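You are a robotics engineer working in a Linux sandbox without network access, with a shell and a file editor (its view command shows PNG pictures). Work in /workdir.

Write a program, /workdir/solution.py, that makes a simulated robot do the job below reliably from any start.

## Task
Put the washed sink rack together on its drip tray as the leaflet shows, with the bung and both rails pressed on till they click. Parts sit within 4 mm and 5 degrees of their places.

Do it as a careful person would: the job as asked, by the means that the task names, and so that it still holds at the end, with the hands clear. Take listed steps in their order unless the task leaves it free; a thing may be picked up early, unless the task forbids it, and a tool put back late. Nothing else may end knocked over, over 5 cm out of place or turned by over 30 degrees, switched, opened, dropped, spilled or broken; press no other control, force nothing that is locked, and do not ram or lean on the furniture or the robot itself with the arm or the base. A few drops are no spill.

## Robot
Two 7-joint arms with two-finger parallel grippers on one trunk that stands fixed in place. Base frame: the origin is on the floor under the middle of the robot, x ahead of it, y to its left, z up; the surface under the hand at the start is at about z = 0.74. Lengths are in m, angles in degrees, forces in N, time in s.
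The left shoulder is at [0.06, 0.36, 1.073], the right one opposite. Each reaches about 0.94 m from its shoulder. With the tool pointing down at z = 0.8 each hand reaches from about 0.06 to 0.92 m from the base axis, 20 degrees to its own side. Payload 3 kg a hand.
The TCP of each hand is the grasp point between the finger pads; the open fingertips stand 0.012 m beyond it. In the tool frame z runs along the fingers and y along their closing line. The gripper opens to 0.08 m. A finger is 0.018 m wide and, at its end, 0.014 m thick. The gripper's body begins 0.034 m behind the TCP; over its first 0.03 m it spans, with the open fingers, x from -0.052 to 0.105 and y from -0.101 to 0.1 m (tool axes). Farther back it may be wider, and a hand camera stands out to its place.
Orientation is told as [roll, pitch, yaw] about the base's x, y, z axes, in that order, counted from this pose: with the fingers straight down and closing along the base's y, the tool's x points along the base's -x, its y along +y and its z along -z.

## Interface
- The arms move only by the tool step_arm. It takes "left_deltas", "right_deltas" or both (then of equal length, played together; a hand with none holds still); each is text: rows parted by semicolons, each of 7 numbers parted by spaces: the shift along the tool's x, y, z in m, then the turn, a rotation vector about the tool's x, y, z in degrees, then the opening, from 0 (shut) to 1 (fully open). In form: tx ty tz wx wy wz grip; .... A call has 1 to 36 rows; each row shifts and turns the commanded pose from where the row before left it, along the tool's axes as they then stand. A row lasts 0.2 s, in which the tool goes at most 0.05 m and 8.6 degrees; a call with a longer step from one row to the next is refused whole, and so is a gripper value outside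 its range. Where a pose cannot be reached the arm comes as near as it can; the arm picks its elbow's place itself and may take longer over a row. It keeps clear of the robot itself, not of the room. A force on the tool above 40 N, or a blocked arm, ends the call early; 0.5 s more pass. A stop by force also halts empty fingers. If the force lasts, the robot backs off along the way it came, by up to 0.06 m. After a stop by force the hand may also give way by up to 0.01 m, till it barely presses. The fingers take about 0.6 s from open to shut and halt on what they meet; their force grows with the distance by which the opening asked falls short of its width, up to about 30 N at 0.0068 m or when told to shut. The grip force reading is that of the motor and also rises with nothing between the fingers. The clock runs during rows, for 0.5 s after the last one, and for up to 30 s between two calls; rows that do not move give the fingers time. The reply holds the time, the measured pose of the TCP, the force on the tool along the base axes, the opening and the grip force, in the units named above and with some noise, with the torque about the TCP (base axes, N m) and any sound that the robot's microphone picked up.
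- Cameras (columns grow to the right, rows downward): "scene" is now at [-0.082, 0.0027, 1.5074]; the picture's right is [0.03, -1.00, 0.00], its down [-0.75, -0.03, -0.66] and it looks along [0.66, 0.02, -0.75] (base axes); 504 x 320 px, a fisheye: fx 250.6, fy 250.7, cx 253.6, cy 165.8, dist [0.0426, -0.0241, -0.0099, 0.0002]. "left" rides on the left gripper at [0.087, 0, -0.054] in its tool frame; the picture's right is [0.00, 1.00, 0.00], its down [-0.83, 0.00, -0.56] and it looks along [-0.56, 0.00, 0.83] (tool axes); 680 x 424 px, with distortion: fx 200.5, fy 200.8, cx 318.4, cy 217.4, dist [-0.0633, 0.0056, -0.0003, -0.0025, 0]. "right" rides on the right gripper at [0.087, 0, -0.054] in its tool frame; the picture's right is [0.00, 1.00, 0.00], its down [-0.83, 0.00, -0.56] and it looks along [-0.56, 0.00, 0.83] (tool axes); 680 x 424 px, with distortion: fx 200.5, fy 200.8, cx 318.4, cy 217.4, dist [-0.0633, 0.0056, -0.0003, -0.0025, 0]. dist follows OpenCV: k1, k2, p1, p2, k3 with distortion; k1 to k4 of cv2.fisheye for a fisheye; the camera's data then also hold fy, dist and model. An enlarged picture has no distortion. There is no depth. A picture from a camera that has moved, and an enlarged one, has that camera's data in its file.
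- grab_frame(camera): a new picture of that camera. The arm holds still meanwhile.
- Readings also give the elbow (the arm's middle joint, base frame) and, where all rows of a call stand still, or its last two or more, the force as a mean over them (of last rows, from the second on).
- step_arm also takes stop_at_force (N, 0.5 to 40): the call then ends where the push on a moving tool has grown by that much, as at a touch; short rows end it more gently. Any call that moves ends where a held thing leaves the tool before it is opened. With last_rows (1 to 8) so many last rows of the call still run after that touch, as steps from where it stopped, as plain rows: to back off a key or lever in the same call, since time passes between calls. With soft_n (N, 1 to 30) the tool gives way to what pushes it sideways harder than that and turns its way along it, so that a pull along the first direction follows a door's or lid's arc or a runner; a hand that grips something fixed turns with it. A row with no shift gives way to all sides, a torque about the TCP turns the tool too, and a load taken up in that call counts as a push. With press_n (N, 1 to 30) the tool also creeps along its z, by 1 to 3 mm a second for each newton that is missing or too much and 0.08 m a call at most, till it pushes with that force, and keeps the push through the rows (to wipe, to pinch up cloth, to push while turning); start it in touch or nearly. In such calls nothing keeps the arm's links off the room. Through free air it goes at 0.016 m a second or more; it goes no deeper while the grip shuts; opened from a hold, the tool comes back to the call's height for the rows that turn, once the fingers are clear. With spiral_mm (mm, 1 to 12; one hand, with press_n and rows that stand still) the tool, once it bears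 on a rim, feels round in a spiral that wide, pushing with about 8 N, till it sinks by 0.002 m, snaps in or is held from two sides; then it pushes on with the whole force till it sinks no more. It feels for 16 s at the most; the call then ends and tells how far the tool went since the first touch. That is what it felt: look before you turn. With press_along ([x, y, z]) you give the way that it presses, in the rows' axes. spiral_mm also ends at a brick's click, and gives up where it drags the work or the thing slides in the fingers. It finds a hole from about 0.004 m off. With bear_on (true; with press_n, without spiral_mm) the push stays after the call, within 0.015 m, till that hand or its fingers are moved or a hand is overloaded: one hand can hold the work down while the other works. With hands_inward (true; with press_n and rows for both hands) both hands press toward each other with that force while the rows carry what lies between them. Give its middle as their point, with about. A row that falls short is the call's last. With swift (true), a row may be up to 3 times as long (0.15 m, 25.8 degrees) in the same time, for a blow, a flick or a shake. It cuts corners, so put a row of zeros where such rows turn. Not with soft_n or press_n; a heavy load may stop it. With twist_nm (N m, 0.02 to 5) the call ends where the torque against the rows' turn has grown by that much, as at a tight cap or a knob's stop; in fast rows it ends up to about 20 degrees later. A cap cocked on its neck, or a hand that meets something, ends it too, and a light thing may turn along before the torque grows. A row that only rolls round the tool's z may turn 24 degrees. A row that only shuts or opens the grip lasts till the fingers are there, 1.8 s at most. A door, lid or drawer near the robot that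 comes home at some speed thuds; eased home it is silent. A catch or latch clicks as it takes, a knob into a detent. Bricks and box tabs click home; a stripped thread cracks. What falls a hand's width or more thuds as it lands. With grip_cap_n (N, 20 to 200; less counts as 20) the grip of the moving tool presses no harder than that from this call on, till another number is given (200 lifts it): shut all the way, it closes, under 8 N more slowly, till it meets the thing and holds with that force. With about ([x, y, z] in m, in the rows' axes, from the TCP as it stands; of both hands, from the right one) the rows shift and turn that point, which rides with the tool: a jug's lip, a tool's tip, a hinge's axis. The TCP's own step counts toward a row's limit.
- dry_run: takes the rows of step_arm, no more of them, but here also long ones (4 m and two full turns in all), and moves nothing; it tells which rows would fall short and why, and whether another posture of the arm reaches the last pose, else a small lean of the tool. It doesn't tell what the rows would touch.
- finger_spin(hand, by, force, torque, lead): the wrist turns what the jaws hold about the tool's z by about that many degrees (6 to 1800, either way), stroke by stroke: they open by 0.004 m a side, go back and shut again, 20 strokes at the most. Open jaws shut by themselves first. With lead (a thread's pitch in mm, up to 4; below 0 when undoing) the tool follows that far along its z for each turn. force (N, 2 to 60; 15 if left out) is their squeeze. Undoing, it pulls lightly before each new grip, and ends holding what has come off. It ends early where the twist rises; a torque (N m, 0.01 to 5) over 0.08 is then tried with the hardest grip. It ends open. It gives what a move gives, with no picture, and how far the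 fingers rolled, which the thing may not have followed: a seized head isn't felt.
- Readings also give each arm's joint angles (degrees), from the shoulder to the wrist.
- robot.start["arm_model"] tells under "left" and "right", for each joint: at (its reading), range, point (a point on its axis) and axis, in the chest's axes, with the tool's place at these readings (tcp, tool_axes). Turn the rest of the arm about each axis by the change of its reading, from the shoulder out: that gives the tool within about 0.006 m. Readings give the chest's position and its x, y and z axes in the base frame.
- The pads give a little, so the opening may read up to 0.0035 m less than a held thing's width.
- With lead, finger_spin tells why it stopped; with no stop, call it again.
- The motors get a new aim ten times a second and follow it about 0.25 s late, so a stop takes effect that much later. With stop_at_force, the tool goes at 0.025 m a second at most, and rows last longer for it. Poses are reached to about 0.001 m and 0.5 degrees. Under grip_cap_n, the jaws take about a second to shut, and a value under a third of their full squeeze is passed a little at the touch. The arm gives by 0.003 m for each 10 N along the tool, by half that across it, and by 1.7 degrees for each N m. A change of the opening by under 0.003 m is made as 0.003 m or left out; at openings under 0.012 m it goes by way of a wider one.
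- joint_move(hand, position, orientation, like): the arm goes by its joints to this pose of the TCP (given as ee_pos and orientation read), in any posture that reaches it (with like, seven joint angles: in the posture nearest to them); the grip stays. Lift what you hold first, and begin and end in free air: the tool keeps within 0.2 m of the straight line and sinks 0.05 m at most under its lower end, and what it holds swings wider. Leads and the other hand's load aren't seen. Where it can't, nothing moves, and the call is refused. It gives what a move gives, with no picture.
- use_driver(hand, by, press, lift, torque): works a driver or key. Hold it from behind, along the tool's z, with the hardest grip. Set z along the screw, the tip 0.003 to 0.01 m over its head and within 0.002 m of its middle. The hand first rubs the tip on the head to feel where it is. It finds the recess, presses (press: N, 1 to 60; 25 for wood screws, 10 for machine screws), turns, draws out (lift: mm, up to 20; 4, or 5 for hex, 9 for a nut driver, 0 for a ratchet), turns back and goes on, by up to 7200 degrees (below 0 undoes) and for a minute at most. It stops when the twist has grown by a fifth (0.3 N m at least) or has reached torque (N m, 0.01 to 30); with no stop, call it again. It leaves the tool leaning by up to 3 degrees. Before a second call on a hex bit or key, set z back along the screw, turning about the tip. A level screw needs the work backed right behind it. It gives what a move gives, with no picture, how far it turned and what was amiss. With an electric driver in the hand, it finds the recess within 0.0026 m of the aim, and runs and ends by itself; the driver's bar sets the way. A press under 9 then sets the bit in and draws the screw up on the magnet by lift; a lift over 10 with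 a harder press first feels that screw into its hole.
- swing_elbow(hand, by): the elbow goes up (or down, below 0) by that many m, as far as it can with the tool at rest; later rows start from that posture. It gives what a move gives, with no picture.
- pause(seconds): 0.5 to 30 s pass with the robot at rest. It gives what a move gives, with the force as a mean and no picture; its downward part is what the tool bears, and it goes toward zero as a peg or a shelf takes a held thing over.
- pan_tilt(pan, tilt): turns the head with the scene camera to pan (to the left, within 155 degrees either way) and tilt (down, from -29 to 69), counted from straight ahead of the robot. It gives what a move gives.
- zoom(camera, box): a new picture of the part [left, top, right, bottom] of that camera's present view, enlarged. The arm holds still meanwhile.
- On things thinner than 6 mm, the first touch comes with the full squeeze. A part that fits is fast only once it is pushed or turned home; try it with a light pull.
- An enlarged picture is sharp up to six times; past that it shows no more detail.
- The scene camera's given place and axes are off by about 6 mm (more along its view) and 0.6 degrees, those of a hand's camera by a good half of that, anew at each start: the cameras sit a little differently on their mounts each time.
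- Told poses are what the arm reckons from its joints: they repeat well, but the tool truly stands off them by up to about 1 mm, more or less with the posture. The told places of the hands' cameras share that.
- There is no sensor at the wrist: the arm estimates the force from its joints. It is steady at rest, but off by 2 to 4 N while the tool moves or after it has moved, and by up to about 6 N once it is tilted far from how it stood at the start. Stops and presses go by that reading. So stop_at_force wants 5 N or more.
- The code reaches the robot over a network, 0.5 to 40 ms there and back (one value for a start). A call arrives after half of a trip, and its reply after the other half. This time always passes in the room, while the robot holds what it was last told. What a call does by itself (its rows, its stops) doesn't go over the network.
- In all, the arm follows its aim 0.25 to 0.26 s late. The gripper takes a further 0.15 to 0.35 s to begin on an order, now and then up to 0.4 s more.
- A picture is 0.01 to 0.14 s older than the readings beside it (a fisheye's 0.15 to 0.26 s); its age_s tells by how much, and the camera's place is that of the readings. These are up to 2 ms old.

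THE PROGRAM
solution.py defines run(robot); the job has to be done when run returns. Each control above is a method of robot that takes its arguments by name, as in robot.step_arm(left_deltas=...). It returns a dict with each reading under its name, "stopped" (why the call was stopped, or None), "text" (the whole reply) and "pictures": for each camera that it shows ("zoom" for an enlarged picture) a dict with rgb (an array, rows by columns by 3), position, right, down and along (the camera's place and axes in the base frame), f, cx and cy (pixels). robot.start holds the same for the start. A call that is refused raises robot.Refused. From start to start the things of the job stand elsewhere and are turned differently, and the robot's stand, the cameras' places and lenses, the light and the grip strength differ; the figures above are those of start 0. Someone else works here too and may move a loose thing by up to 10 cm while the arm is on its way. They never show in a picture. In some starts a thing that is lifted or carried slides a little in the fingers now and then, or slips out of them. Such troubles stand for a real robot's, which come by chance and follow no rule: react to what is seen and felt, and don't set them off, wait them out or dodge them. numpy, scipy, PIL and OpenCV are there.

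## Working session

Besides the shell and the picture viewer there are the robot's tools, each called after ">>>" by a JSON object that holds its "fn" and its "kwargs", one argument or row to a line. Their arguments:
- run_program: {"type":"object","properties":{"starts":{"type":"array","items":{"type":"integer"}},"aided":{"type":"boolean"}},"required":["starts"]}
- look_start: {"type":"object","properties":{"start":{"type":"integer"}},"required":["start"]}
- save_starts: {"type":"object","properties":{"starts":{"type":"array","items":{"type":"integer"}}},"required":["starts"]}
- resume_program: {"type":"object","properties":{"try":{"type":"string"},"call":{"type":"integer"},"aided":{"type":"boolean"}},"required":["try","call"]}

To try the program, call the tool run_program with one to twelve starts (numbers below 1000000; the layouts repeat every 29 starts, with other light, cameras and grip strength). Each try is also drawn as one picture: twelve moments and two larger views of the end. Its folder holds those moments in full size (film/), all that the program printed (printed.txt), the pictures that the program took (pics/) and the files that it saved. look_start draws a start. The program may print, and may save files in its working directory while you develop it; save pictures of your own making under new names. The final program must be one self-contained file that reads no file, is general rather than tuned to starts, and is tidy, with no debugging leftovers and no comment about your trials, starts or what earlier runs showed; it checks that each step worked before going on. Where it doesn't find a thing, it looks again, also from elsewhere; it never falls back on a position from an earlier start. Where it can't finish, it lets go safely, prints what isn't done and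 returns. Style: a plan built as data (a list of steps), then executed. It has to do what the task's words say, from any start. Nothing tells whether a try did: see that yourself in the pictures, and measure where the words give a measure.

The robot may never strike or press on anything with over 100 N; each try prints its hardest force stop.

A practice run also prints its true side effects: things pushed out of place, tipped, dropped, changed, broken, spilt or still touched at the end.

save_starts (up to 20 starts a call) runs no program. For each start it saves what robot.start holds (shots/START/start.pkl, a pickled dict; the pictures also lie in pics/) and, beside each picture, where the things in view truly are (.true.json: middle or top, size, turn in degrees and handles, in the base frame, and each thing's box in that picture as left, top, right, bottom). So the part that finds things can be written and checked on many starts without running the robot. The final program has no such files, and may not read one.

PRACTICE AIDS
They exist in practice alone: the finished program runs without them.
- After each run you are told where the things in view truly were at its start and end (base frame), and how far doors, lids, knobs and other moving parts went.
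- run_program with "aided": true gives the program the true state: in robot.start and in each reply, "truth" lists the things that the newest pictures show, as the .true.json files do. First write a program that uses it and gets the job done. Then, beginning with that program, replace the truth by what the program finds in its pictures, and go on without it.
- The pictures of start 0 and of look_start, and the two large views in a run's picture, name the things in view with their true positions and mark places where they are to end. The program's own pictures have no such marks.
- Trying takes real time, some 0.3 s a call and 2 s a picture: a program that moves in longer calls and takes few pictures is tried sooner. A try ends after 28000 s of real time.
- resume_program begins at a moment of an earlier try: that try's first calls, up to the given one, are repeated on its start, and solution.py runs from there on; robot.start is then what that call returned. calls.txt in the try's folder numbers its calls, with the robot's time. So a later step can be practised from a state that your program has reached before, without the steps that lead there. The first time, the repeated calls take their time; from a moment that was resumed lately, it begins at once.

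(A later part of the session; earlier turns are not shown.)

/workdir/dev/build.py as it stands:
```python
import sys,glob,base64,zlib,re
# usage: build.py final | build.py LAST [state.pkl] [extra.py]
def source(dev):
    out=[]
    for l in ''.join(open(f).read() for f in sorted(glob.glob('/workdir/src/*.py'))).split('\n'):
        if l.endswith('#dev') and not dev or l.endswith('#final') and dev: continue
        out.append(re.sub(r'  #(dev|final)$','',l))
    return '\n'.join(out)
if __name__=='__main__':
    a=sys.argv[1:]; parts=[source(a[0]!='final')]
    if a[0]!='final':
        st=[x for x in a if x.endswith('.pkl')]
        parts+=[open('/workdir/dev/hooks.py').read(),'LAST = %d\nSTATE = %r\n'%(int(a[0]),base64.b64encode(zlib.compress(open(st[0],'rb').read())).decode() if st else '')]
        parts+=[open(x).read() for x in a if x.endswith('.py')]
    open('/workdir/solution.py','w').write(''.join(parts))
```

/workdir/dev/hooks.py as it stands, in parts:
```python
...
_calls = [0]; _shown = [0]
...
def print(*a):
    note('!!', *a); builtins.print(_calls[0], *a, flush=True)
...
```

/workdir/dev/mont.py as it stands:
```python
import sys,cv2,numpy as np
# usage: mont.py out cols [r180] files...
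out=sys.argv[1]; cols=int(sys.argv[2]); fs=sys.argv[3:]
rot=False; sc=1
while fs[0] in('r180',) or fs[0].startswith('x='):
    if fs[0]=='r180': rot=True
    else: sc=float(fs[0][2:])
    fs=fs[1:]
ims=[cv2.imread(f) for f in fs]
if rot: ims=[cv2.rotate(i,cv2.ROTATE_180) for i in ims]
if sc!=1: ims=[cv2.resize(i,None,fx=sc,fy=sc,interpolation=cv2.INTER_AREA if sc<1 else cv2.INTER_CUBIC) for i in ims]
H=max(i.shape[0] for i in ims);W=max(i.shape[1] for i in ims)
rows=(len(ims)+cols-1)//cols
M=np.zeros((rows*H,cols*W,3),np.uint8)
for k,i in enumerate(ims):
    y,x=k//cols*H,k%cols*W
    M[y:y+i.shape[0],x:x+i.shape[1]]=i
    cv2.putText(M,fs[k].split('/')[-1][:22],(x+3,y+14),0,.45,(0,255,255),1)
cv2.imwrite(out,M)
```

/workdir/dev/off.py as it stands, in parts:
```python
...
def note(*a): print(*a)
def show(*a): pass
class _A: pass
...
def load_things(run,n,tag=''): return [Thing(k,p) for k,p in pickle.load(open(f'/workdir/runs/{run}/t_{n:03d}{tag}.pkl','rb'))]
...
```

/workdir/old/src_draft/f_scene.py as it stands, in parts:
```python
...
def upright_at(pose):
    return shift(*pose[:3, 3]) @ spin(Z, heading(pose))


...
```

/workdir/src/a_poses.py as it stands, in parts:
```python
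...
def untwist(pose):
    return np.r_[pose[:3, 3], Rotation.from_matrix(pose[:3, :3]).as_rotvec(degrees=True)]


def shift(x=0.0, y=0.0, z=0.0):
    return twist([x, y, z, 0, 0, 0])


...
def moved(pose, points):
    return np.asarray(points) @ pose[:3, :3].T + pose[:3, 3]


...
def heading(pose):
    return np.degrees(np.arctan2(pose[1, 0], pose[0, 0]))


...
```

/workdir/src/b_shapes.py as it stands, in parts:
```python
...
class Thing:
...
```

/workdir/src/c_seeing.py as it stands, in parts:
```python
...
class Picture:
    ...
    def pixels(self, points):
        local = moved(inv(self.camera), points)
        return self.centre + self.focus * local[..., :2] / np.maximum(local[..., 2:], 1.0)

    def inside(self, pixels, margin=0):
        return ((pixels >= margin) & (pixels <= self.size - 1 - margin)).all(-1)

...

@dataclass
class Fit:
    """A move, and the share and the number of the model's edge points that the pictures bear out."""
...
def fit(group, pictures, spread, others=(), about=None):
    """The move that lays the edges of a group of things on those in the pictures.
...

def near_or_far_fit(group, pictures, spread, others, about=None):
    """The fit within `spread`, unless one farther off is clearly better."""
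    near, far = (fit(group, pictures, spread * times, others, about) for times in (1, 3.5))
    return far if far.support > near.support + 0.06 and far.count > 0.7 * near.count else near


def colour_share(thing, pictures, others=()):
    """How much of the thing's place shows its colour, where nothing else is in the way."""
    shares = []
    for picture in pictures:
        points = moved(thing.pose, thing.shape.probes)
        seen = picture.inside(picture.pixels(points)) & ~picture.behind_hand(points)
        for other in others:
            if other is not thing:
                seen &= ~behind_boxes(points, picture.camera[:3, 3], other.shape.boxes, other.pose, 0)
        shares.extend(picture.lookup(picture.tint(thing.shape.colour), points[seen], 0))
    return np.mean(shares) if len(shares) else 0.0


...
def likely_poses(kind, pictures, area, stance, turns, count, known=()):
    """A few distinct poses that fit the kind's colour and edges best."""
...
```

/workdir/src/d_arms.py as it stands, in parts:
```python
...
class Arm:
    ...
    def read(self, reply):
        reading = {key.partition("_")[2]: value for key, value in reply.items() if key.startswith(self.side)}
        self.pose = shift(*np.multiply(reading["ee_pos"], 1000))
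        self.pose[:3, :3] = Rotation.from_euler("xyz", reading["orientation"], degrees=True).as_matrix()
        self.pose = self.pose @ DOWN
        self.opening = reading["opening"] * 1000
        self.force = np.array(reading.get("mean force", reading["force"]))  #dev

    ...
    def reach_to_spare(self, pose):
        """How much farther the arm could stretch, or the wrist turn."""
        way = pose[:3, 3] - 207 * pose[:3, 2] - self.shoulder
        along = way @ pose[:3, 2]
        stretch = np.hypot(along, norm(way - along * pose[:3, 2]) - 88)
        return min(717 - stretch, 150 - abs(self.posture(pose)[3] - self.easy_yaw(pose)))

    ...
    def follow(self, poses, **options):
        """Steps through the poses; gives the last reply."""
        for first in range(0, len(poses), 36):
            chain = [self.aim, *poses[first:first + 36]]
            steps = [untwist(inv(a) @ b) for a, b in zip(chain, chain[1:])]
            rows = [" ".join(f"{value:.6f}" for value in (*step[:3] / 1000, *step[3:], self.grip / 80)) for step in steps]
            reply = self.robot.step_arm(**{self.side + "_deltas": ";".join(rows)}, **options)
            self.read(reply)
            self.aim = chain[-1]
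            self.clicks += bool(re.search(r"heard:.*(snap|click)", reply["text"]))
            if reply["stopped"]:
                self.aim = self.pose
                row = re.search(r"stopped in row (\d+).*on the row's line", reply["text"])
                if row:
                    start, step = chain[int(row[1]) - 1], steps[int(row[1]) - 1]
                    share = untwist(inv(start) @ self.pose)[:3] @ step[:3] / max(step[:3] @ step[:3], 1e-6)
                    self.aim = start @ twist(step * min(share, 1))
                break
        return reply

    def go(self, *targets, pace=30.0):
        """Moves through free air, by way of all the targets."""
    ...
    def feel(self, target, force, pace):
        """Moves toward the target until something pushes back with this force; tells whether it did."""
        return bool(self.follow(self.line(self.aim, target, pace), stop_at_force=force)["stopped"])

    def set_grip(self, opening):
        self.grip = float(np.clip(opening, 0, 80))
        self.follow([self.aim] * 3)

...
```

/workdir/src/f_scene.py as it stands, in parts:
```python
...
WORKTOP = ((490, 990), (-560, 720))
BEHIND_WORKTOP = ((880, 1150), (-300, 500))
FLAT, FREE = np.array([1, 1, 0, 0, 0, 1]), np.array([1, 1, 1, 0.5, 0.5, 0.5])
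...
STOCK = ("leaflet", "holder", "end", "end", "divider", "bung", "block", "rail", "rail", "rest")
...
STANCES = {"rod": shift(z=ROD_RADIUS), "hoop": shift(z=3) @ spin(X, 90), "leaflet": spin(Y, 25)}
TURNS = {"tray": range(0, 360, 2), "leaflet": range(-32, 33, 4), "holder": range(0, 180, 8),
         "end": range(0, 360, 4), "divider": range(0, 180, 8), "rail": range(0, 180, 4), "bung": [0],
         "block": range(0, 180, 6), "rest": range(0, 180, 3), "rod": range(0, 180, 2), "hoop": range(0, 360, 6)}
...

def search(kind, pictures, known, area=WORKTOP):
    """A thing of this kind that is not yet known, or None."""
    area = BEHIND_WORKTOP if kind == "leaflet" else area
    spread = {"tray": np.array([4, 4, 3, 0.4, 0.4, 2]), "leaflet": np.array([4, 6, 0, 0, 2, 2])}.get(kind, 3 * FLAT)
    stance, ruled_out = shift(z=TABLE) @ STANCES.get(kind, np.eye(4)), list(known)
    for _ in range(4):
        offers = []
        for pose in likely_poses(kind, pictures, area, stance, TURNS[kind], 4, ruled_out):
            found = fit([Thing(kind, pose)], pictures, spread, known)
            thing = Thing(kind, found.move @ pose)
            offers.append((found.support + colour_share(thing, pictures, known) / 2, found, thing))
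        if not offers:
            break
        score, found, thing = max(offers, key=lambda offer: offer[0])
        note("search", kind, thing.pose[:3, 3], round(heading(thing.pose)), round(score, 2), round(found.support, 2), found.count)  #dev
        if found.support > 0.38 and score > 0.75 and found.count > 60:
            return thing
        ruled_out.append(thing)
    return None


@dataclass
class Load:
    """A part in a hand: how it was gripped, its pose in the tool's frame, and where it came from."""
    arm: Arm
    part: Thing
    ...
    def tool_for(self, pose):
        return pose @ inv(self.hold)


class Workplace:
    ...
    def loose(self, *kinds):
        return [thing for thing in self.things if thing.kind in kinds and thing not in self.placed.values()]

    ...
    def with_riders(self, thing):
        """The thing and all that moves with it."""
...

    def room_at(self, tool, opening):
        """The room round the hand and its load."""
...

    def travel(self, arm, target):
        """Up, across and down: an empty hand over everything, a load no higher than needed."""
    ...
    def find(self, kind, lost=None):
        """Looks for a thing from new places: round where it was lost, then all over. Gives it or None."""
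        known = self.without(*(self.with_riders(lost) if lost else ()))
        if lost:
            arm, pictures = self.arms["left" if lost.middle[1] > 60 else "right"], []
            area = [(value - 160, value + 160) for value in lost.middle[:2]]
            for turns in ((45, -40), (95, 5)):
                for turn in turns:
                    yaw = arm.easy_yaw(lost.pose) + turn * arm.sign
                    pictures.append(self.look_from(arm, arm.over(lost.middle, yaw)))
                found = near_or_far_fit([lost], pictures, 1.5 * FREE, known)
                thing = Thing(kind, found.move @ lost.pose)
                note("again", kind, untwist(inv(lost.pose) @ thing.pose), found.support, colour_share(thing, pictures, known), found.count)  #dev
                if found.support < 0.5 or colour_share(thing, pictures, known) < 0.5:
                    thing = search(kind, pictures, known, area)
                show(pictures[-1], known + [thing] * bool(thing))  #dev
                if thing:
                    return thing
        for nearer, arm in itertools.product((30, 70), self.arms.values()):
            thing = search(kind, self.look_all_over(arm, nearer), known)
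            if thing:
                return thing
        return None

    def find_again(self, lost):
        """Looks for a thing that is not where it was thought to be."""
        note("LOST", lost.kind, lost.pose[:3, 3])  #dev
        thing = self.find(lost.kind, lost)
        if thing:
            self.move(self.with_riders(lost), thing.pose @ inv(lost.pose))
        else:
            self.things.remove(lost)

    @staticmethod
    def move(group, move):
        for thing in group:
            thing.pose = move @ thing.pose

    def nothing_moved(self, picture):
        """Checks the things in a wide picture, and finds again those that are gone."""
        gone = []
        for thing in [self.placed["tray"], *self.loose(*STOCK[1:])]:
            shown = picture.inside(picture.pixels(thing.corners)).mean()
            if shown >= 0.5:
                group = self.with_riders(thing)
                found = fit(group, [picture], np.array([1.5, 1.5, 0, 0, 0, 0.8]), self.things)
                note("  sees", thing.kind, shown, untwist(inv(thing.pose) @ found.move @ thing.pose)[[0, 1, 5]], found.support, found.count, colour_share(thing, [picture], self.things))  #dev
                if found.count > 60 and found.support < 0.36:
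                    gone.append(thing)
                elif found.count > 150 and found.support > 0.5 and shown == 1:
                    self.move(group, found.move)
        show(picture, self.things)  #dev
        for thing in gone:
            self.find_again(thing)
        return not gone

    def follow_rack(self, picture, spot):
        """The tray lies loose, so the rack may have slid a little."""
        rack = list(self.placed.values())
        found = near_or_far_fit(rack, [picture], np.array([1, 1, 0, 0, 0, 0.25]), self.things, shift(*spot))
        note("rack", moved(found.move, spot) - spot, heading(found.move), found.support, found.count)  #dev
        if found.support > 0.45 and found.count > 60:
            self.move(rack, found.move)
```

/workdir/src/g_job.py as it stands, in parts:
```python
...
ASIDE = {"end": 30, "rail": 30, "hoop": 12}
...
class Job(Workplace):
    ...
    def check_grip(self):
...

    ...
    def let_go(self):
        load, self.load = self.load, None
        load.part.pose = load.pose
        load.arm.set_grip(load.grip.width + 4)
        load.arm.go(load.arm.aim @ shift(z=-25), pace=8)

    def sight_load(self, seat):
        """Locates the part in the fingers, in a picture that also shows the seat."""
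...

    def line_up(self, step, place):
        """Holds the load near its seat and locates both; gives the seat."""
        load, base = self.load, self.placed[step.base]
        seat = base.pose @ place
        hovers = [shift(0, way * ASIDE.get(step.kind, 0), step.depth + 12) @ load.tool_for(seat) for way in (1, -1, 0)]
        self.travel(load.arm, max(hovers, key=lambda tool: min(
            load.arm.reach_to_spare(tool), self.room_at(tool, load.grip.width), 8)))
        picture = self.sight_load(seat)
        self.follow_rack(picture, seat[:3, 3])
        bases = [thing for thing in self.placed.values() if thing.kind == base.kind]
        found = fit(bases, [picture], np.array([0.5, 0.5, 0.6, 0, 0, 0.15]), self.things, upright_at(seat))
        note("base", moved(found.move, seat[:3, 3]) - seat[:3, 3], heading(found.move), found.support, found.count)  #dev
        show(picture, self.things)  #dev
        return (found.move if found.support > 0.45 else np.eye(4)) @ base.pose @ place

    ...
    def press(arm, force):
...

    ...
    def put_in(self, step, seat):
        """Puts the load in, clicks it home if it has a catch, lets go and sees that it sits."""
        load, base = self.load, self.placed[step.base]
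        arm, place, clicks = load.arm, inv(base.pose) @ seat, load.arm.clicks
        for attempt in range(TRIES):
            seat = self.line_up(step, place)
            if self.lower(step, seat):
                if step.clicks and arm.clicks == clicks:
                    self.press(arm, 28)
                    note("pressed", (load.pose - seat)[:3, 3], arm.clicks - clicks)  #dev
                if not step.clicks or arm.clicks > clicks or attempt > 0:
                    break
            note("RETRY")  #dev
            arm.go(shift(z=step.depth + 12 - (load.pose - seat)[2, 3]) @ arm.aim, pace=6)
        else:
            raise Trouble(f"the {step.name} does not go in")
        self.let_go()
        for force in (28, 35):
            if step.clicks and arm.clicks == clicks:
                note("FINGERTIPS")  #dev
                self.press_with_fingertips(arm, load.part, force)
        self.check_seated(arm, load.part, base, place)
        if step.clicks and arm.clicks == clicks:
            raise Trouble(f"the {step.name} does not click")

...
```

```bash
cd /workdir; cat > dev/sub.py <<'E'
def sub(fn,a,b):
    fn='/workdir/'+fn; s=open(fn).read(); assert s.count(a)==1,(fn,a,s.count(a)); open(fn,'w').write(s.replace(a,b))
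def cut(fn,a,b,new):
    fn='/workdir/'+fn; s=open(fn).read(); i=s.index(a); j=s.index(b,i) if b else len(s); open(fn,'w').write(s[:i]+new+s[j:])
E
python3 - <<'E'
exec(open('/workdir/dev/sub.py').read())
cut('src/c_seeing.py','def near_or_far_fit','def colour_share','''def near_or_far_fit(group, pictures, spread, others, about=None, margin=0.04):
    """The fit within `spread`, unless one farther off is better by `margin`."""
    near, far = (fit(group, pictures, spread * times, others, about) for times in (1, 3))
    return far if far.support > near.support + margin and far.count > 0.7 * near.count else near


''')
f='src/f_scene.py'
cut(f,'def search(','@dataclass','''def search(kind, pictures, known, area=WORKTOP):
    """A thing of this kind that is not yet known, or None."""
    spread, count, rounds, least = 3 * FLAT, 4, 4, 0.38
    if kind == "tray":
        spread, count, rounds, least = np.array([4, 4, 3, 0.4, 0.4, 2]), 10, 1, 0.62
    if kind == "leaflet":
        spread, area = np.array([4, 6, 0, 0, 2, 2]), BEHIND_WORKTOP
    stance, ruled_out = shift(z=TABLE) @ STANCES.get(kind, np.eye(4)), list(known)
    for _ in range(rounds):
        offers = []
        for pose in likely_poses(kind, pictures, area, stance, TURNS[kind], count, ruled_out):
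            found = fit([Thing(kind, pose)], pictures, spread, known)
            thing = Thing(kind, found.move @ pose)
            offers.append((found.support + colour_share(thing, pictures, known) / 2, found, thing))
        if not offers:
            break
        score, found, thing = max(offers, key=lambda offer: offer[0])
        note("search", kind, thing.pose[:3, 3], round(heading(thing.pose)), round(score, 2), round(found.support, 2), found.count)  #dev
        if found.support > least and score > 0.75 and found.count > 60:
            return thing
        ruled_out.append(thing)
    return None


''')
cut(f,'    def nothing_moved',None,'''    def nothing_moved(self, picture):
        """Checks the things in a wide picture, and finds again those that are gone."""
        gone = []
        for thing in [self.placed["tray"], *self.loose(*STOCK[1:])]:
            shown = picture.inside(picture.pixels(thing.corners)).mean()
            if shown >= 0.5:
                group = self.with_riders(thing)
                found = fit(without_rods(group), [picture], np.array([2, 2, 0.4, 0, 0, 0.8]), self.things)
                note("  sees", thing.kind, shown, untwist(inv(thing.pose) @ found.move @ thing.pose)[[0, 1, 5]], found.support, found.count, colour_share(thing, [picture], self.things))  #dev
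                if found.count > 60 and found.support < 0.36:
                    gone.append(thing)
                elif found.count > 150 and found.support > 0.5 and shown == 1:
                    self.move(group, shift(z=-found.move[2, 3]) @ found.move)
        show(picture, self.things)  #dev
        for thing in gone:
            self.find_again(thing)
        return not gone

    def follow_rack(self, picture, spot):
        """The tray lies loose, so the rack may have slid a little."""
        rack = list(self.placed.values())
        self.move(rack, shift(z=TABLE - rack[0].pose[2, 3]))
        found = near_or_far_fit(without_rods(rack), [picture], np.array([1, 1, 0.4, 0, 0, 0.25]),
                                self.things, shift(*spot), margin=0.01)
        note("rack", moved(found.move, spot) - spot, heading(found.move), (found.move @ rack[0].pose)[:2, 3], found.support, found.count)  #dev
        if found.support > 0.45 and found.count > 60:
            self.move(rack, found.move)
''')
sub(f,'''@dataclass
class Load''','''def without_rods(group):
    """The outlines of shiny rods are too faint to locate a group by."""
    return [thing for thing in group if thing.kind != "rod"]


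@dataclass
class Load''')
sub(f,'''                found = near_or_far_fit([lost], pictures, 1.5 * FREE, known)''','''                found = near_or_far_fit([lost], pictures, 1.5 * FREE, known)''')
f='src/d_arms.py'
sub(f,'''    def set_grip(''','''    def feel_round(self):
        """Presses down lightly and feels round in a spiral until the load sinks."""
        self.follow([self.aim] * 2, press_n=10, spiral_mm=5, press_along=[float(value) for value in -self.aim[2, :3]])
        self.aim = self.pose

    def set_grip(''')
sub(f,'''            self.aim = chain[-1]
''','''            self.aim = chain[-1]
            with open("track.txt", "a") as o: o.write(f"{_calls[0]} {self.side} {(self.aim - chain[0])[:3, 3]} {(self.pose - self.aim)[:3, 3]} {untwist(self.pose @ inv(self.aim))[3:]} {options} {bool(reply['stopped'])}\\n")  #dev
''')
f='src/g_job.py'
sub(f,'''        load.part.pose = load.pose
        load.arm.set_grip(load.grip.width + 4)
''','''        load.part.pose = load.pose
        load.arm.follow([shift(z=max((load.arm.pose - load.arm.aim)[2, 3], 0)) @ load.arm.aim] * 2)
        load.arm.set_grip(load.grip.width + 4.5)
''')
cut(f,'    def line_up','    @staticmethod','''    def line_up(self, step, place, side):
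        """Holds the load near its seat, on that side if there is room, and locates both; gives the seat."""
        load, base = self.load, self.placed[step.base]
        seat = base.pose @ place
        hovers = [shift(0, way * ASIDE.get(step.kind, 0), step.depth + 12) @ load.tool_for(seat)
                  for way in (side, -side, 0)]
        self.travel(load.arm, max(hovers, key=lambda tool: min(
            load.arm.reach_to_spare(tool), self.room_at(tool, load.grip.width), 8)))
        picture = self.sight_load(seat)
        self.follow_rack(picture, seat[:3, 3])
        bases = [thing for thing in self.placed.values() if thing.kind == base.kind]
        found = fit(bases, [picture], np.array([0.5, 0.5, 0.4, 0, 0, 0.15]), self.things, upright_at(seat))
        note("base", moved(found.move, seat[:3, 3]) - seat[:3, 3], heading(found.move), found.support, found.count)  #dev
        show(picture, self.things)  #dev
        return (found.move if found.support > 0.45 else np.eye(4)) @ base.pose @ place

    def lower(self, step, seat):
        """Lowers the load into its seat with a light push, feeling round if it sticks; tells whether it went in."""
        load, target = self.load, self.load.tool_for(seat)

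        def is_in():
            note("down", (load.pose - seat)[:3, 3], load.arm.force)  #dev
            self.check_grip()
            return (load.pose - seat)[2, 3] < step.slack

        load.arm.go(shift(z=step.depth + 12) @ target, shift(z=step.depth + 2.5) @ target, pace=8)
        for force in (8, 11):
            load.arm.feel(shift(z=-2) @ target, force, 1.5 if step.depth < 20 else 3)
            if is_in():
                return True
        show(self.sight_load(seat), self.things)  #dev
        self.sight_load(seat)  #final
        if not is_in():
            note("SPIRAL")  #dev
            load.arm.feel_round()
            load.arm.feel(shift(z=min((seat - load.pose)[2, 3] - 2, 0)) @ load.arm.aim, 8, 2)
        return is_in()

''')
sub(f,'seat = self.line_up(step, place)','seat = self.line_up(step, place, -arm.sign * (-1) ** attempt)')
sub(f,'''                if step.clicks and arm.clicks == clicks:
                    self.press(arm, 28)''','''                if step.clicks and arm.clicks == clicks:
                    if attempt and step.slack > step.depth:
                        arm.feel_round()
                    self.press(arm, 28)''')
E
sed -i 's/^def show(\*a): pass/def show(*a): pass\n_calls=[0]/' dev/off.py
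python3 dev/build.py 16; python3 -c "import ast;ast.parse(open('solution.py').read())"
```

```text
(no output)
```

>>> {"fn": "run_program", "kwargs": {
  "starts": [0,1,2,3]
}}

```text
start 0: the program ran to its end; ended at 881 s after 355 calls; force stops 0; side effects: none; picture: runs/020_start0/film.png
truly, at the start (base frame, m): rack end middle [0.783, -0.142, 0.77], turned -88.0 degrees; rack end middle [0.785, -0.186, 0.77], turned 90.0 degrees; rack rod middle [0.691, 0.464, 0.759], turned 166.0 degrees; rack rod middle [0.722, 0.456, 0.759], turned 166.0 degrees; rack rod middle [0.753, 0.448, 0.759], turned 166.0 degrees; rack rod middle [0.784, 0.44, 0.759], turned 166.0 degrees; rack rod middle [0.815, 0.432, 0.759], turned 166.0 degrees; rack rod middle [0.846, 0.424, 0.759], turned 166.0 degrees; rack rod middle [0.877, 0.416, 0.759], turned 166.0 degrees; plate hoop middle [0.936, -0.243, 0.778], turned -83.0 degrees; plate hoop middle [0.941, -0.283, 0.778], turned -83.0 degrees; chopstick holder middle [0.743, -0.258, 0.785], turned -93.0 degrees; cross divider middle [0.717, -0.366, 0.792], turned -99.0 degrees; drain bung middle [0.589, -0.198, 0.752], turned -76.0 degrees; clamp rail middle [0.546, 0.204, 0.747], turned -3.0 degrees; clamp rail middle [0.608, 0.033, 0.747], turned 9.0 degrees
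truly, at the end (base frame, m): rack end middle [0.768, 0.247, 0.774], turned 91.0 degrees; rack end middle [0.771, 0.017, 0.774], turned -89.0 degrees; rack rod middle [0.847, 0.133, 0.788], turned 1.0 degrees; rack rod middle [0.821, 0.133, 0.788], turned 1.0 degrees; rack rod middle [0.796, 0.132, 0.788], turned 1.0 degrees; rack rod middle [0.769, 0.132, 0.788], turned 1.0 degrees; rack rod middle [0.743, 0.131, 0.788], turned 1.0 degrees; rack rod middle [0.717, 0.131, 0.788], turned 1.0 degrees; rack rod middle [0.691, 0.131, 0.788], turned 1.0 degrees; plate hoop middle [0.768, 0.247, 0.828], turned -89.0 degrees; plate hoop middle [0.771, 0.018, 0.828], turned -89.0 degrees; chopstick holder middle [0.817, -0.04, 0.789], turned -89.0 degrees; cross divider middle [0.817, -0.039, 0.8], turned 91.0 degrees; drain bung middle [0.712, -0.041, 0.76], turned -45.0 degrees; clamp rail middle [0.768, 0.247, 0.801], turned 91.0 degrees; clamp rail middle [0.771, 0.017, 0.801], turned 91.0 degrees
280 left hoop: the hoop does not sit in its place
355 real 1028 placed 16

start 1: the program ran to its end; ended at 826 s after 348 calls; force stops 0; side effects: none; picture: runs/020_start1/film.png
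truly, at the start (base frame, m): rack end middle [0.819, -0.124, 0.77], turned -83.0 degrees; rack end middle [0.777, -0.189, 0.77], turned 94.0 degrees; rack rod middle [0.715, 0.458, 0.759], turned -176.0 degrees; rack rod middle [0.746, 0.46, 0.759], turned -176.0 degrees; rack rod middle [0.778, 0.463, 0.759], turned -176.0 degrees; rack rod middle [0.81, 0.465, 0.759], turned -176.0 degrees; rack rod middle [0.842, 0.467, 0.759], turned -176.0 degrees; rack rod middle [0.874, 0.47, 0.759], turned -176.0 degrees; rack rod middle [0.906, 0.472, 0.759], turned -176.0 degrees; plate hoop middle [0.841, -0.303, 0.778], turned -87.0 degrees; plate hoop middle [0.843, -0.343, 0.778], turned -87.0 degrees; chopstick holder middle [0.593, -0.251, 0.785], turned -113.0 degrees; cross divider middle [0.585, -0.34, 0.792], turned -66.0 degrees; drain bung middle [0.711, -0.242, 0.752], turned -98.0 degrees; clamp rail middle [0.613, 0.265, 0.747], turned 0.0 degrees; clamp rail middle [0.557, 0.019, 0.747], turned -10.0 degrees
truly, at the end (base frame, m): rack end middle [0.773, 0.017, 0.774], turned -92.0 degrees; rack end middle [0.779, 0.246, 0.774], turned 89.0 degrees; rack rod middle [0.854, 0.13, 0.788], turned -1.0 degrees; rack rod middle [0.829, 0.131, 0.788], turned -1.0 degrees; rack rod middle [0.802, 0.132, 0.788], turned -1.0 degrees; rack rod middle [0.776, 0.132, 0.788], turned -1.0 degrees; rack rod middle [0.75, 0.132, 0.788], turned -2.0 degrees; rack rod middle [0.724, 0.133, 0.788], turned -2.0 degrees; rack rod middle [0.698, 0.133, 0.788], turned -1.0 degrees; plate hoop middle [0.779, 0.247, 0.828], turned -92.0 degrees; plate hoop middle [0.774, 0.016, 0.828], turned -91.0 degrees; chopstick holder middle [0.818, -0.042, 0.789], turned -91.0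 degrees; cross divider middle [0.818, -0.042, 0.8], turned -91.0 degrees; drain bung middle [0.712, -0.039, 0.759], turned -70.0 degrees; clamp rail middle [0.773, 0.017, 0.801], turned 88.0 degrees; clamp rail middle [0.779, 0.246, 0.801], turned 88.0 degrees
348 real 982 placed 16

start 2: the program ran to its end; ended at 865 s after 366 calls; force stops 0; side effects: none; picture: runs/020_start2/film.png
truly, at the start (base frame, m): rack end middle [0.776, -0.121, 0.77], turned -98.0 degrees; rack end middle [0.858, -0.207, 0.77], turned 86.0 degrees; rack rod middle [0.693, 0.475, 0.759], turned 169.0 degrees; rack rod middle [0.725, 0.469, 0.759], turned 169.0 degrees; rack rod middle [0.756, 0.463, 0.759], turned 169.0 degrees; rack rod middle [0.788, 0.457, 0.759], turned 169.0 degrees; rack rod middle [0.819, 0.451, 0.759], turned 169.0 degrees; rack rod middle [0.851, 0.445, 0.759], turned 169.0 degrees; rack rod middle [0.882, 0.439, 0.759], turned 169.0 degrees; plate hoop middle [0.841, -0.287, 0.778], turned -71.0 degrees; plate hoop middle [0.854, -0.325, 0.778], turned -71.0 degrees; chopstick holder middle [0.699, -0.202, 0.785], turned -96.0 degrees; cross divider middle [0.575, -0.262, 0.792], turned -68.0 degrees; drain bung middle [0.562, -0.188, 0.752], turned -115.0 degrees; clamp rail middle [0.6, 0.2, 0.747], turned -4.0 degrees; clamp rail middle [0.598, -0.044, 0.747], turned 14.0 degrees
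truly, at the end (base frame, m): rack end middle [0.772, 0.017, 0.774], turned -91.0 degrees; rack end middle [0.776, 0.247, 0.774], turned 89.0 degrees; rack rod middle [0.851, 0.131, 0.788], turned -1.0 degrees; rack rod middle [0.826, 0.132, 0.788], turned -1.0 degrees; rack rod middle [0.8, 0.132, 0.788], turned -1.0 degrees; rack rod middle [0.773, 0.132, 0.788], turned -1.0 degrees; rack rod middle [0.747, 0.133, 0.788], turned -1.0 degrees; rack rod middle [0.722, 0.133, 0.788], turned -1.0 degrees; rack rod middle [0.695, 0.133, 0.788], turned -1.0 degrees; plate hoop middle [0.775, 0.247, 0.828], turned -92.0 degrees; plate hoop middle [0.771, 0.02, 0.828], turned -91.0 degrees; chopstick holder middle [0.817, -0.041, 0.789], turned -91.0 degrees; cross divider middle [0.817, -0.041, 0.8], turned -91.0 degrees; drain bung middle [0.711, -0.039, 0.76], turned 24.0 degrees; clamp rail middle [0.772, 0.017, 0.801], turned -91.0 degrees; clamp rail middle [0.776, 0.247, 0.801], turned 89.0 degrees
294 right hoop: the right arm does not get where it should
300 right hoop: the right arm does not get where it should
366 real 1018 placed 16

start 3: the program ran to its end; ended at 409 s after 156 calls; force stops 0; side effects: none; picture: runs/020_start3/film.png
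truly, at the start (base frame, m): rack end middle [0.763, -0.118, 0.77], turned -80.0 degrees; rack end middle [0.773, -0.19, 0.77], turned 93.0 degrees; rack rod middle [0.686, 0.433, 0.759], turned 174.0 degrees; rack rod middle [0.718, 0.429, 0.759], turned 174.0 degrees; rack rod middle [0.75, 0.426, 0.759], turned 174.0 degrees; rack rod middle [0.782, 0.423, 0.759], turned 174.0 degrees; rack rod middle [0.814, 0.419, 0.759], turned 174.0 degrees; rack rod middle [0.845, 0.416, 0.759], turned 174.0 degrees; rack rod middle [0.877, 0.413, 0.759], turned 174.0 degrees; plate hoop middle [0.93, -0.276, 0.778], turned -90.0 degrees; plate hoop middle [0.931, -0.316, 0.778], turned -90.0 degrees; chopstick holder middle [0.822, -0.263, 0.785], turned -96.0 degrees; cross divider middle [0.645, -0.33, 0.792], turned -94.0 degrees; drain bung middle [0.548, -0.169, 0.752], turned -116.0 degrees; clamp rail middle [0.586, 0.214, 0.747], turned 2.0 degrees; clamp rail middle [0.607, -0.002, 0.747], turned -15.0 degrees
truly, at the end (base frame, m): rack end middle [0.774, 0.019, 0.774], turned -89.0 degrees; rack end middle [0.771, 0.25, 0.774], turned 91.0 degrees; rack rod middle [0.85, 0.136, 0.788], turned 1.0 degrees; rack rod middle [0.825, 0.136, 0.788], turned 1.0 degrees; rack rod middle [0.799, 0.136, 0.788], turned 1.0 degrees; rack rod middle [0.781, 0.423, 0.759], turned 174.0 degrees; rack rod middle [0.813, 0.42, 0.759], turned 174.0 degrees; rack rod middle [0.844, 0.417, 0.759], turned 174.0 degrees; rack rod middle [0.876, 0.413, 0.759], turned 174.0 degrees; plate hoop middle [0.93, -0.276, 0.778], turned -90.0 degrees; plate hoop middle [0.931, -0.316, 0.778], turned -90.0 degrees; chopstick holder middle [0.72, -0.317, 0.765], turned -94.0 degrees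; cross divider middle [0.645, -0.33, 0.792], turned -94.0 degrees; drain bung middle [0.716, -0.039, 0.76], turned -96.0 degrees; clamp rail middle [0.586, 0.214, 0.747], turned 2.0 degrees; clamp rail middle [0.607, -0.002, 0.747], turned -15.0 degrees
147 rod 4: the left arm was stopped: stopped in row 6 (left hand): the held thing left the tool; the commanded pose is now the measured one
153 rod 4: no hand can get at the rod
154 rod 4: no hand can get at the rod
155 rod 4: no hand can get at the rod
156 rod 4: no hand can get at the rod
156 Traceback (most recent call last):
  File "solution.py", line 1554, in run
    _dump(job, i); note('==', PLAN[i].name); job.do(PLAN[i])
                                             ~~~~~~^^^^^^^^^
  File "solution.py", line 1474, in do
    raise Trouble(f"the {step.name} failed {TRIES} times")
<run_path>.Trouble: the rod 4 failed 5 times

156 real 567 placed 6
```

```bash
cd /workdir; grep -v "  sees\|search" runs/020_start3/notes.txt | cut -c1-150 | awk '$1>=22 && $1<=70 || $1>=138'; grep -A1 "^14[5-8] " runs/020_start3/replies.txt | cut -c1-330; grep "^14[3-8] " runs/020_start3/track.txt; sed -n 143,148p runs/020_start3/calls.txt
```

```text
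22 calibrated left [774.9  99.5 740. ] -0.02 [-0.2  3.1 -3.   0.1  0.1 -0.1] 1.0
22 == bung
22 take bung right 0.2 [-0.  -0.  22.5] [70.  0. -0.  0.] [90.  0. -0.  0.]
27 before take [-0.1  0.2  0.1  0.  -0.   0. ] 0.81 99
30 gripped 24.6 [-1.  -0.6 -1.2 -0.1 -0.2  0.1] [-1.  -0.2  2. ]
33 in hand [ 0.   0.1 -0.2 -0.1 -0.3  0. ] 0.78 52
33 rack [ 0.3 -0.9  0.8] 0.2 [774.8  98.7] 0.72 176
33 base [ 0. -0.  0.] 0.01 0.73 176
35 down [1.1 0.7 6.8] [-1.8  0.2  2.2]
36    heard: snap
36 pressed [ 2.2  0.8 -0.9] 1
40 rack [ 1.6 -1.2  1.1] 0.07 [776.2  97.6] 0.84 92
40 after [-0.3  0.2  0.  -0.  -0.   0. ] 0.79 85
40 == right end
40 take end right 1.0 [-13.   0.  42.] [ 9.5  1.3 -7.9  0. ] [ 0.2  0.  -8.   0. ]
44 before take [-0.5  0.3  0.3 -0.  -0.   0.1] 0.9 255
47 gripped 23.8 [-1.6 -0.6  0.5  0.  -0.1  0.2] [-1.3  1.6  0.9]
50 in hand [-0.1  0.1 -0.7  0.1 -0.3  0.1] 0.86 165
50 rack [-1.3  1.1  0.9] -0.24 [775.3  98.7] 0.73 514
50 base [-0.1 -0.   0. ] -0.01 0.74 429
52 down [ 1.7 -0.3 -0.2] [-2.1 -0.6  2.2]
57 rack [ 1.7 -0.4  0.7] 0.01 [777.   98.3] 0.7 433
57 after [ 0.2  0.1 -0.1 -0.  -0.2 -0.2] 0.85 257
57 == left end
57 take end right 2.3 [26.  0. 42.] [  3.3   0.9 -16.    0. ] [  0.   0. -16.   0.]
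61 before take [ 0.8 -0.5  0.3  0.   0.   0. ] 0.86 288
64 gripped 23.8 [ 1.5 -0.1 -0.  -0.1 -0.   0.1] [ 0.7 -0.3 -0.5]
67 in hand [-0.2  0.1 -0.3  0.1 -0.4  0.1] 0.86 177
69 set down [ 0.5 -0.1 -0.1 -0.2  0.3  0.2] [0.1 0.1 1.4]
139 rack [-2.   0.   0.7] 0.13 [773.5  99. ] 0.86 234
139 after [ 0.5  0.   0.4  0.   0.  -0. ] 0.75 136
139 == rod 4
139 take rod left 2.2 [-30.   0.   6.] [-95.8  -0.    0.    0. ] [-89.3   0.4 -32.    0. ]
143 before take [ 0.   0.5 -0.1  0.   0.   0.2] 0.73 171
146 gripped 9.0 [ 0.5  0.  -0.3 -0.  -0.1 -0.1] [-0.6  0.2  2.4]
147 STOPPED stopped in row 6 (left hand): the held thing left the tool; the commanded pose is now the measured one
147 !! rod 4: the left arm was stopped: stopped in row 6 (left hand): the held thing left the tool; the commanded pose is now the measured one
149 LOST rod [781.  421.8 759. ]
153 again rod [-0.3 -0.2 -0.4 -0.   0.2 -0.2] 0.5 0.94 344
153 !! rod 4: no hand can get at the rod
154 !! rod 4: no hand can get at the rod
155 !! rod 4: no hand can get at the rod
156 !! rod 4: no hand can get at the rod
156 !! Traceback (most recent call last):
  File "solution.py", line 1554, in run
    _dump(job, i); note('==', PLAN[i].name); job.do(PLAN[i])
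                                             ~~~~~~^^^^^^^^^
  File "solution.py", line 1474, in do
    raise Trouble(f"the {step.name} failed {TRIES} times")
<run_path>.Trouble: the rod 4 failed 5 times
156 !! real 567 placed 6
145 step_arm {'left_deltas': '7 rows', 'stop_at_force': 12}
   t: 364.6 left_ee_pos: [0.7838, 0.4526, 0.7652] left_orientation: [0.0, 0.0, -95.3] left_force: [-0.6, 0.2, 2.3] left_moment: [0.05, -0.2, -0.05] left_opening: 0.0172 left_grip_force: 0.1 left_joint angles: [-11.9, 56.4, 6.0, 77.8, -6.9, 46.2, -99.1] left_elbow: [0.3638, 0.4151, 1.1789] right_ee_pos: [0.4785, -0.4699, 1.0201] 
146 step_arm {'left_deltas': '3 rows'}
   t: 366.1 left_ee_pos: [0.7838, 0.4526, 0.7653] left_orientation: [0.0, -0.1, -95.4] left_force: [-0.7, 0.2, 2.4] left_mean force: [-0.61, 0.22, 2.38] left_moment: [0.03, -0.21, -0.09] left_opening: 0.009 left_grip_force: 30.3 left_joint angles: [-11.9, 56.4, 6.0, 77.8, -6.9, 46.2, -99.1] left_elbow: [0.3638, 0.4151, 1.1789] r
147 step_arm {'left_deltas': '8 rows'}
   t: 367.5 left_ee_pos: [0.7837, 0.4523, 0.7846] left_orientation: [0.0, 0.0, -95.3] left_force: [-0.4, 0.3, 0.8] left_moment: [0.02, -0.12, -0.15] left_opening: 0.0 left_grip_force: 21.6 left_joint angles: [-12.1, 54.2, 6.3, 78.9, -6.8, 47.4, -99.1] left_elbow: [0.3588, 0.4149, 1.191] right_ee_pos: [0.4785, -0.47, 1.0201] righ
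148 step_arm {'left_deltas': '3 rows'}
   t: 369.1 left_ee_pos: [0.7837, 0.4524, 0.7843] left_orientation: [0.0, -0.1, -95.3] left_force: [0.1, 0.1, 0.8] left_mean force: [0.05, 0.14, 0.83] left_moment: [0.06, -0.1, -0.12] left_opening: 0.014 left_grip_force: 0.1 left_joint angles: [-12.1, 54.2, 6.3, 78.9, -6.8, 47.4, -99.1] left_elbow: [0.3588, 0.4149, 1.191] right_
144 left [  0.4  -0.1 -25. ] [-0.3  0.6  0.6] [ 0.  -0.   0.2] {} False
145 left [ -0.  -0. -25.] [0.1 0.5 0.2] [ 0.  -0.   0.2] {'stop_at_force': 12} False
146 left [0. 0. 0.] [0.1 0.5 0.3] [-0.1  0.   0.1] {} False
147 left [ 0.  0. 20.] [-0.   0.2 -0.4] [ 0.  -0.   0.2] {} True
148 left [0. 0. 0.] [ 0.   0.1 -0.3] [-0.1  0.   0. ] {} False
143 361.3 s zoom
144 362.6 s step_arm
145 364.6 s step_arm
146 366.1 s step_arm
147 367.5 s step_arm
148 369.1 s step_arm
```

View /workdir/runs/020_start3/film.png

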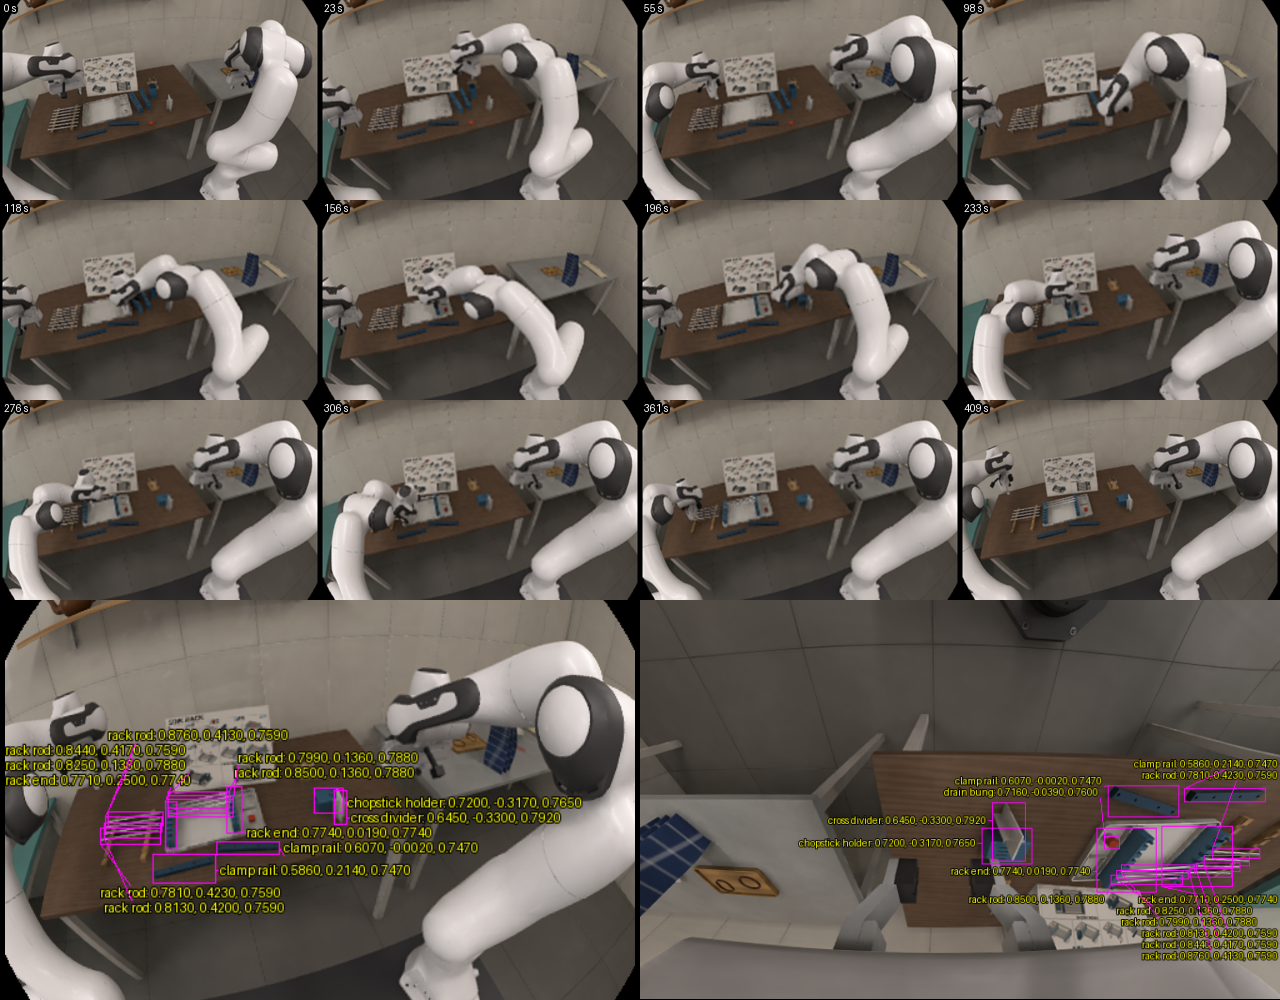

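```bash
cd /workdir; grep -v "search" runs/020_start3/notes.txt | cut -c1-150 | awk '$1>=69 && $1<=100'; ls runs/020_start3/o_0[5-9]*; cat > /tmp/a.py <<'E'
exec(open('/workdir/dev/off.py').read())
T=load_things('020_start3',153)
for t in T:
    if t.kind in('rod','rest'): print(t.kind,untwist(t.pose))
E
python3 /tmp/a.py
```

```text
69 set down [ 0.5 -0.1 -0.1 -0.2  0.3  0.2] [0.1 0.1 1.4]
72 take end left 0.1 [ 0.  0. 42.] [ 0.  0. -0.  0.] [ 0.  0. -0.  0.]
76   sees tray 1.0 [ 0.3 -0.2  0.1] 0.76 1186 0.9
76   sees end 1.0 [0.3 0.3 0.2] 0.87 260 1.0
76   sees block 0.75 [-0.4  0.   0.5] 0.57 277 0.9
76   sees rest 0.5 [ 0.2 -0.8 -0.1] 0.7 141 0.98
78 before take [-0.3 -0.1  0.2 -0.   0.  -0. ] 0.95 256
81 gripped 23.8 [ 0.2  0.8 -0.3 -0.1  0.  -0.1] [-0.2 -0.1  1.5]
84 in hand [-0.  -0.1 -0.4 -0.  -0.1 -0.1] 0.91 147
84 rack [-0.2  0.3  0.6] -0.05 [777.   98.4] 0.8 221
84 base [ 0.1  0.1 -0.1] 0.03 0.84 199
86 down [0.3 0.1 0.5] [-1.9  0.3  4.9]
90 rack [-1.1  0.4  0.9] 0.2 [776.4  98.9] 0.69 188
90 after [ 0.5 -0.1  0.1  0.   0.   0.1] 0.92 252
90 == rod 1
90 take rod left 0.8 [-30.   0.   4.] [-95.9  -0.    0.    0. ] [-89.8   0.  -16.    0. ]
92   sees tray 0.5 [ 0.3  1.2 -0.1] 0.72 374 0.91
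92   sees rail 0.75 [ 0.7  0.1 -0. ] 0.76 265 0.96
92   sees rest 1.0 [ 0.2 -0.3  0. ] 0.8 260 0.99
94 before take [ 0.3  0.9 -0.2  0.   0.   0.2] 0.66 171
97 gripped 8.8 [-0.3 -0.6 -0.6  0.2  0.2 -0. ] [ 0.1 -0.3  1.9]
100 in hand [ 0.4 -0.  -0.1  0.   0.1  0.1] 0.9 81
100 rack [0.9 0.4 1.2] 0.04 [777.3  99.2] 0.73 143
100 base [0.  0.  0.1] 0.0 0.84 83
runs/020_start3/o_050.jpg
runs/020_start3/o_057.jpg
runs/020_start3/o_059.jpg
runs/020_start3/o_061.jpg
runs/020_start3/o_067.jpg
runs/020_start3/o_076.jpg
runs/020_start3/o_078.jpg
runs/020_start3/o_084.jpg
runs/020_start3/o_090.jpg
runs/020_start3/o_092.jpg
runs/020_start3/o_094.jpg
rest [780.34 422.33 740.     0.     0.   174.24]
rod [875.85 412.69 759.    -0.    -0.   -95.76]
rod [844.01 415.91 759.    -0.    -0.   -95.76]
rod [812.17 419.12 759.    -0.    -0.   -95.76]
rod [798.77 134.52 788.65  31.43 -31.07 -85.36]
rod [824.77 134.83 788.65  31.43 -31.07 -85.36]
rod [850.77 135.13 788.65  12.61 -12.47 -88.7 ]
rod [780.84 416.37 745.     0.    -0.    84.33]
```

```bash
cd /workdir; grep "sees\|search" runs/020_start3/notes.txt | cut -c1-100 | awk '$1<=70'; sed -n 57,77p runs/020_start3/calls.txt | tr '\n' ';'; grep "^6[4-9] \|^7[0-5] " runs/020_start3/track.txt; ls runs/020_start3/film; python3 dev/mont.py /tmp/m.png 2 runs/020_start3/o_059.jpg runs/020_start3/o_061.jpg runs/020_start3/o_067.jpg runs/020_start3/o_076.jpg
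```

```text
13 search tray [774.2 102.3 737.5] 0 1.17 0.69 1012
22 search tray [774.3  99.5 737. ] 0 1.25 0.8 1012
22 search leaflet [955.4  40.2 740. ] -10 1.06 0.6 783
22 search holder [ 821.9 -263.7  740. ] 174 1.05 0.55 942
22 search end [ 763.3 -119.   740. ] 10 1.12 0.62 2502
22 search end [ 773.5 -190.9  740. ] -177 1.13 0.63 1697
22 search divider [ 645.  -330.6  740. ] 176 1.07 0.64 814
22 search bung [ 547.7 -169.5  740. ] 0 1.09 0.59 309
22 search block [ 931.9 -296.9  740. ] 0 0.87 0.5 543
22 search rail [586.1 213.1 740. ] 92 1.19 0.7 1328
22 search rail [607.   -2.3 740. ] 75 1.16 0.66 1595
22 search rest [781.4 422.2 740. ] 174 0.95 0.52 1897
25   sees tray 0.5 [ 0.8  0.1 -0. ] 0.56 359 0.77
25   sees holder 0.5 [-0.8  0.2  0. ] 0.56 53 1.0
25   sees end 1.0 [ 0.8  0.1 -0. ] 0.67 376 1.0
25   sees end 1.0 [-0.4  0.1  0. ] 0.6 333 0.97
25   sees divider 0.62 [-0.4 -0.1 -0.3] 0.53 160 0.97
25   sees bung 1.0 [-0.2  0.4 -0. ] 0.52 95 1.0
25   sees rail 0.5 [ 1.  -0.2  0.1] 0.66 86 0.75
25   sees rail 1.0 [ 0.4 -0.1 -0.1] 0.78 244 1.0
42   sees tray 0.75 [-0.6  0.8  0. ] 0.7 880 0.9
42   sees holder 1.0 [-0.1  1.  -0.4] 0.57 217 1.0
42   sees end 1.0 [-1.1  0.4  0. ] 0.85 260 1.0
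42   sees end 1.0 [ 0.9 -0.1 -0. ] 0.75 353 1.0
42   sees block 1.0 [-0.2 -0.8 -0.4] 0.52 288 0.77
42   sees rail 0.5 [-0.5  0.2  0.1] 0.6 184 0.94
59   sees tray 0.5 [ 0.5 -0.7  0.1] 0.69 788 0.88
59   sees holder 1.0 [-0.1 -0.5  0.2] 0.49 264 1.0
59   sees end 1.0 [-0.3 -0.1  0. ] 0.78 260 1.0
59   sees block 1.0 [ 0.7 -0.   0.2] 0.58 150 0.73
57 164.8 s zoom;58 184.8 s step_arm;59 184.9 s zoom;60 188.8 s step_arm;61 188.8 s zoom;62 190.2 s step_arm;63 192.4 s step_arm;64 193.9 s step_arm;65 196.1 s step_arm;66 201.7 s step_arm;67 201.8 s zoom;68 203.7 s step_arm;69 205.6 s step_arm;70 206.6 s step_arm;71 207.9 s step_arm;72 210.1 s step_arm;73 219.9 s step_arm;74 225.0 s step_arm;75 226.2 s step_arm;76 226.2 s zoom;77 229.4 s step_arm;64 right [0. 0. 0.] [-1.4 -0.2 -0.4] [ 0.1  0.  -0.1] {} False
65 right [ 0.  0. 20.] [-1.3 -0.5  0.4] [ 0.1  0.1 -0.1] {} False
66 right [  3.  270.2   4.3] [-1.   0.1  1.2] [ 0.2 -0.   0.3] {} False
68 right [ -0.1  -0.1 -12.4] [-0.5  0.1  1. ] [ 0.2 -0.4  0.2] {} False
69 right [  0.   0. -10.] [-0.7 -0.1  1.7] [ 0.2 -0.3  0.2] {'stop_at_force': 6} False
70 right [0.  0.  1.7] [-0.8 -0.2  0.5] [ 0.2 -0.3  0.2] {} False
71 right [0. 0. 0.] [-0.8 -0.4  0.7] [0.3 0.1 0.1] {} False
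72 right [-6.8 -0.  24.1] [-0.8  0.1  1.1] [0.3 0.1 0.1] {} False
73 right [-262.7 -548.1  210.3] [-1.7  0.1  0.3] [0.3 0.  0.1] {} False
74 left [ 297.5 -392.4  -80.4] [-0.4 -2.6 -0.1] [-0.2  0.1 -0.2] {} False
75 left [0.4 2.6 0.1] [-0.1 -0.   0.4] [-0.2  0.1 -0.2] {} False
00_0s.png
01_23s.png
02_55s.png
03_98s.png
04_118s.png
05_156s.png
06_196s.png
07_233s.png
08_276s.png
09_306s.png
10_361s.png
11_409s.png
```

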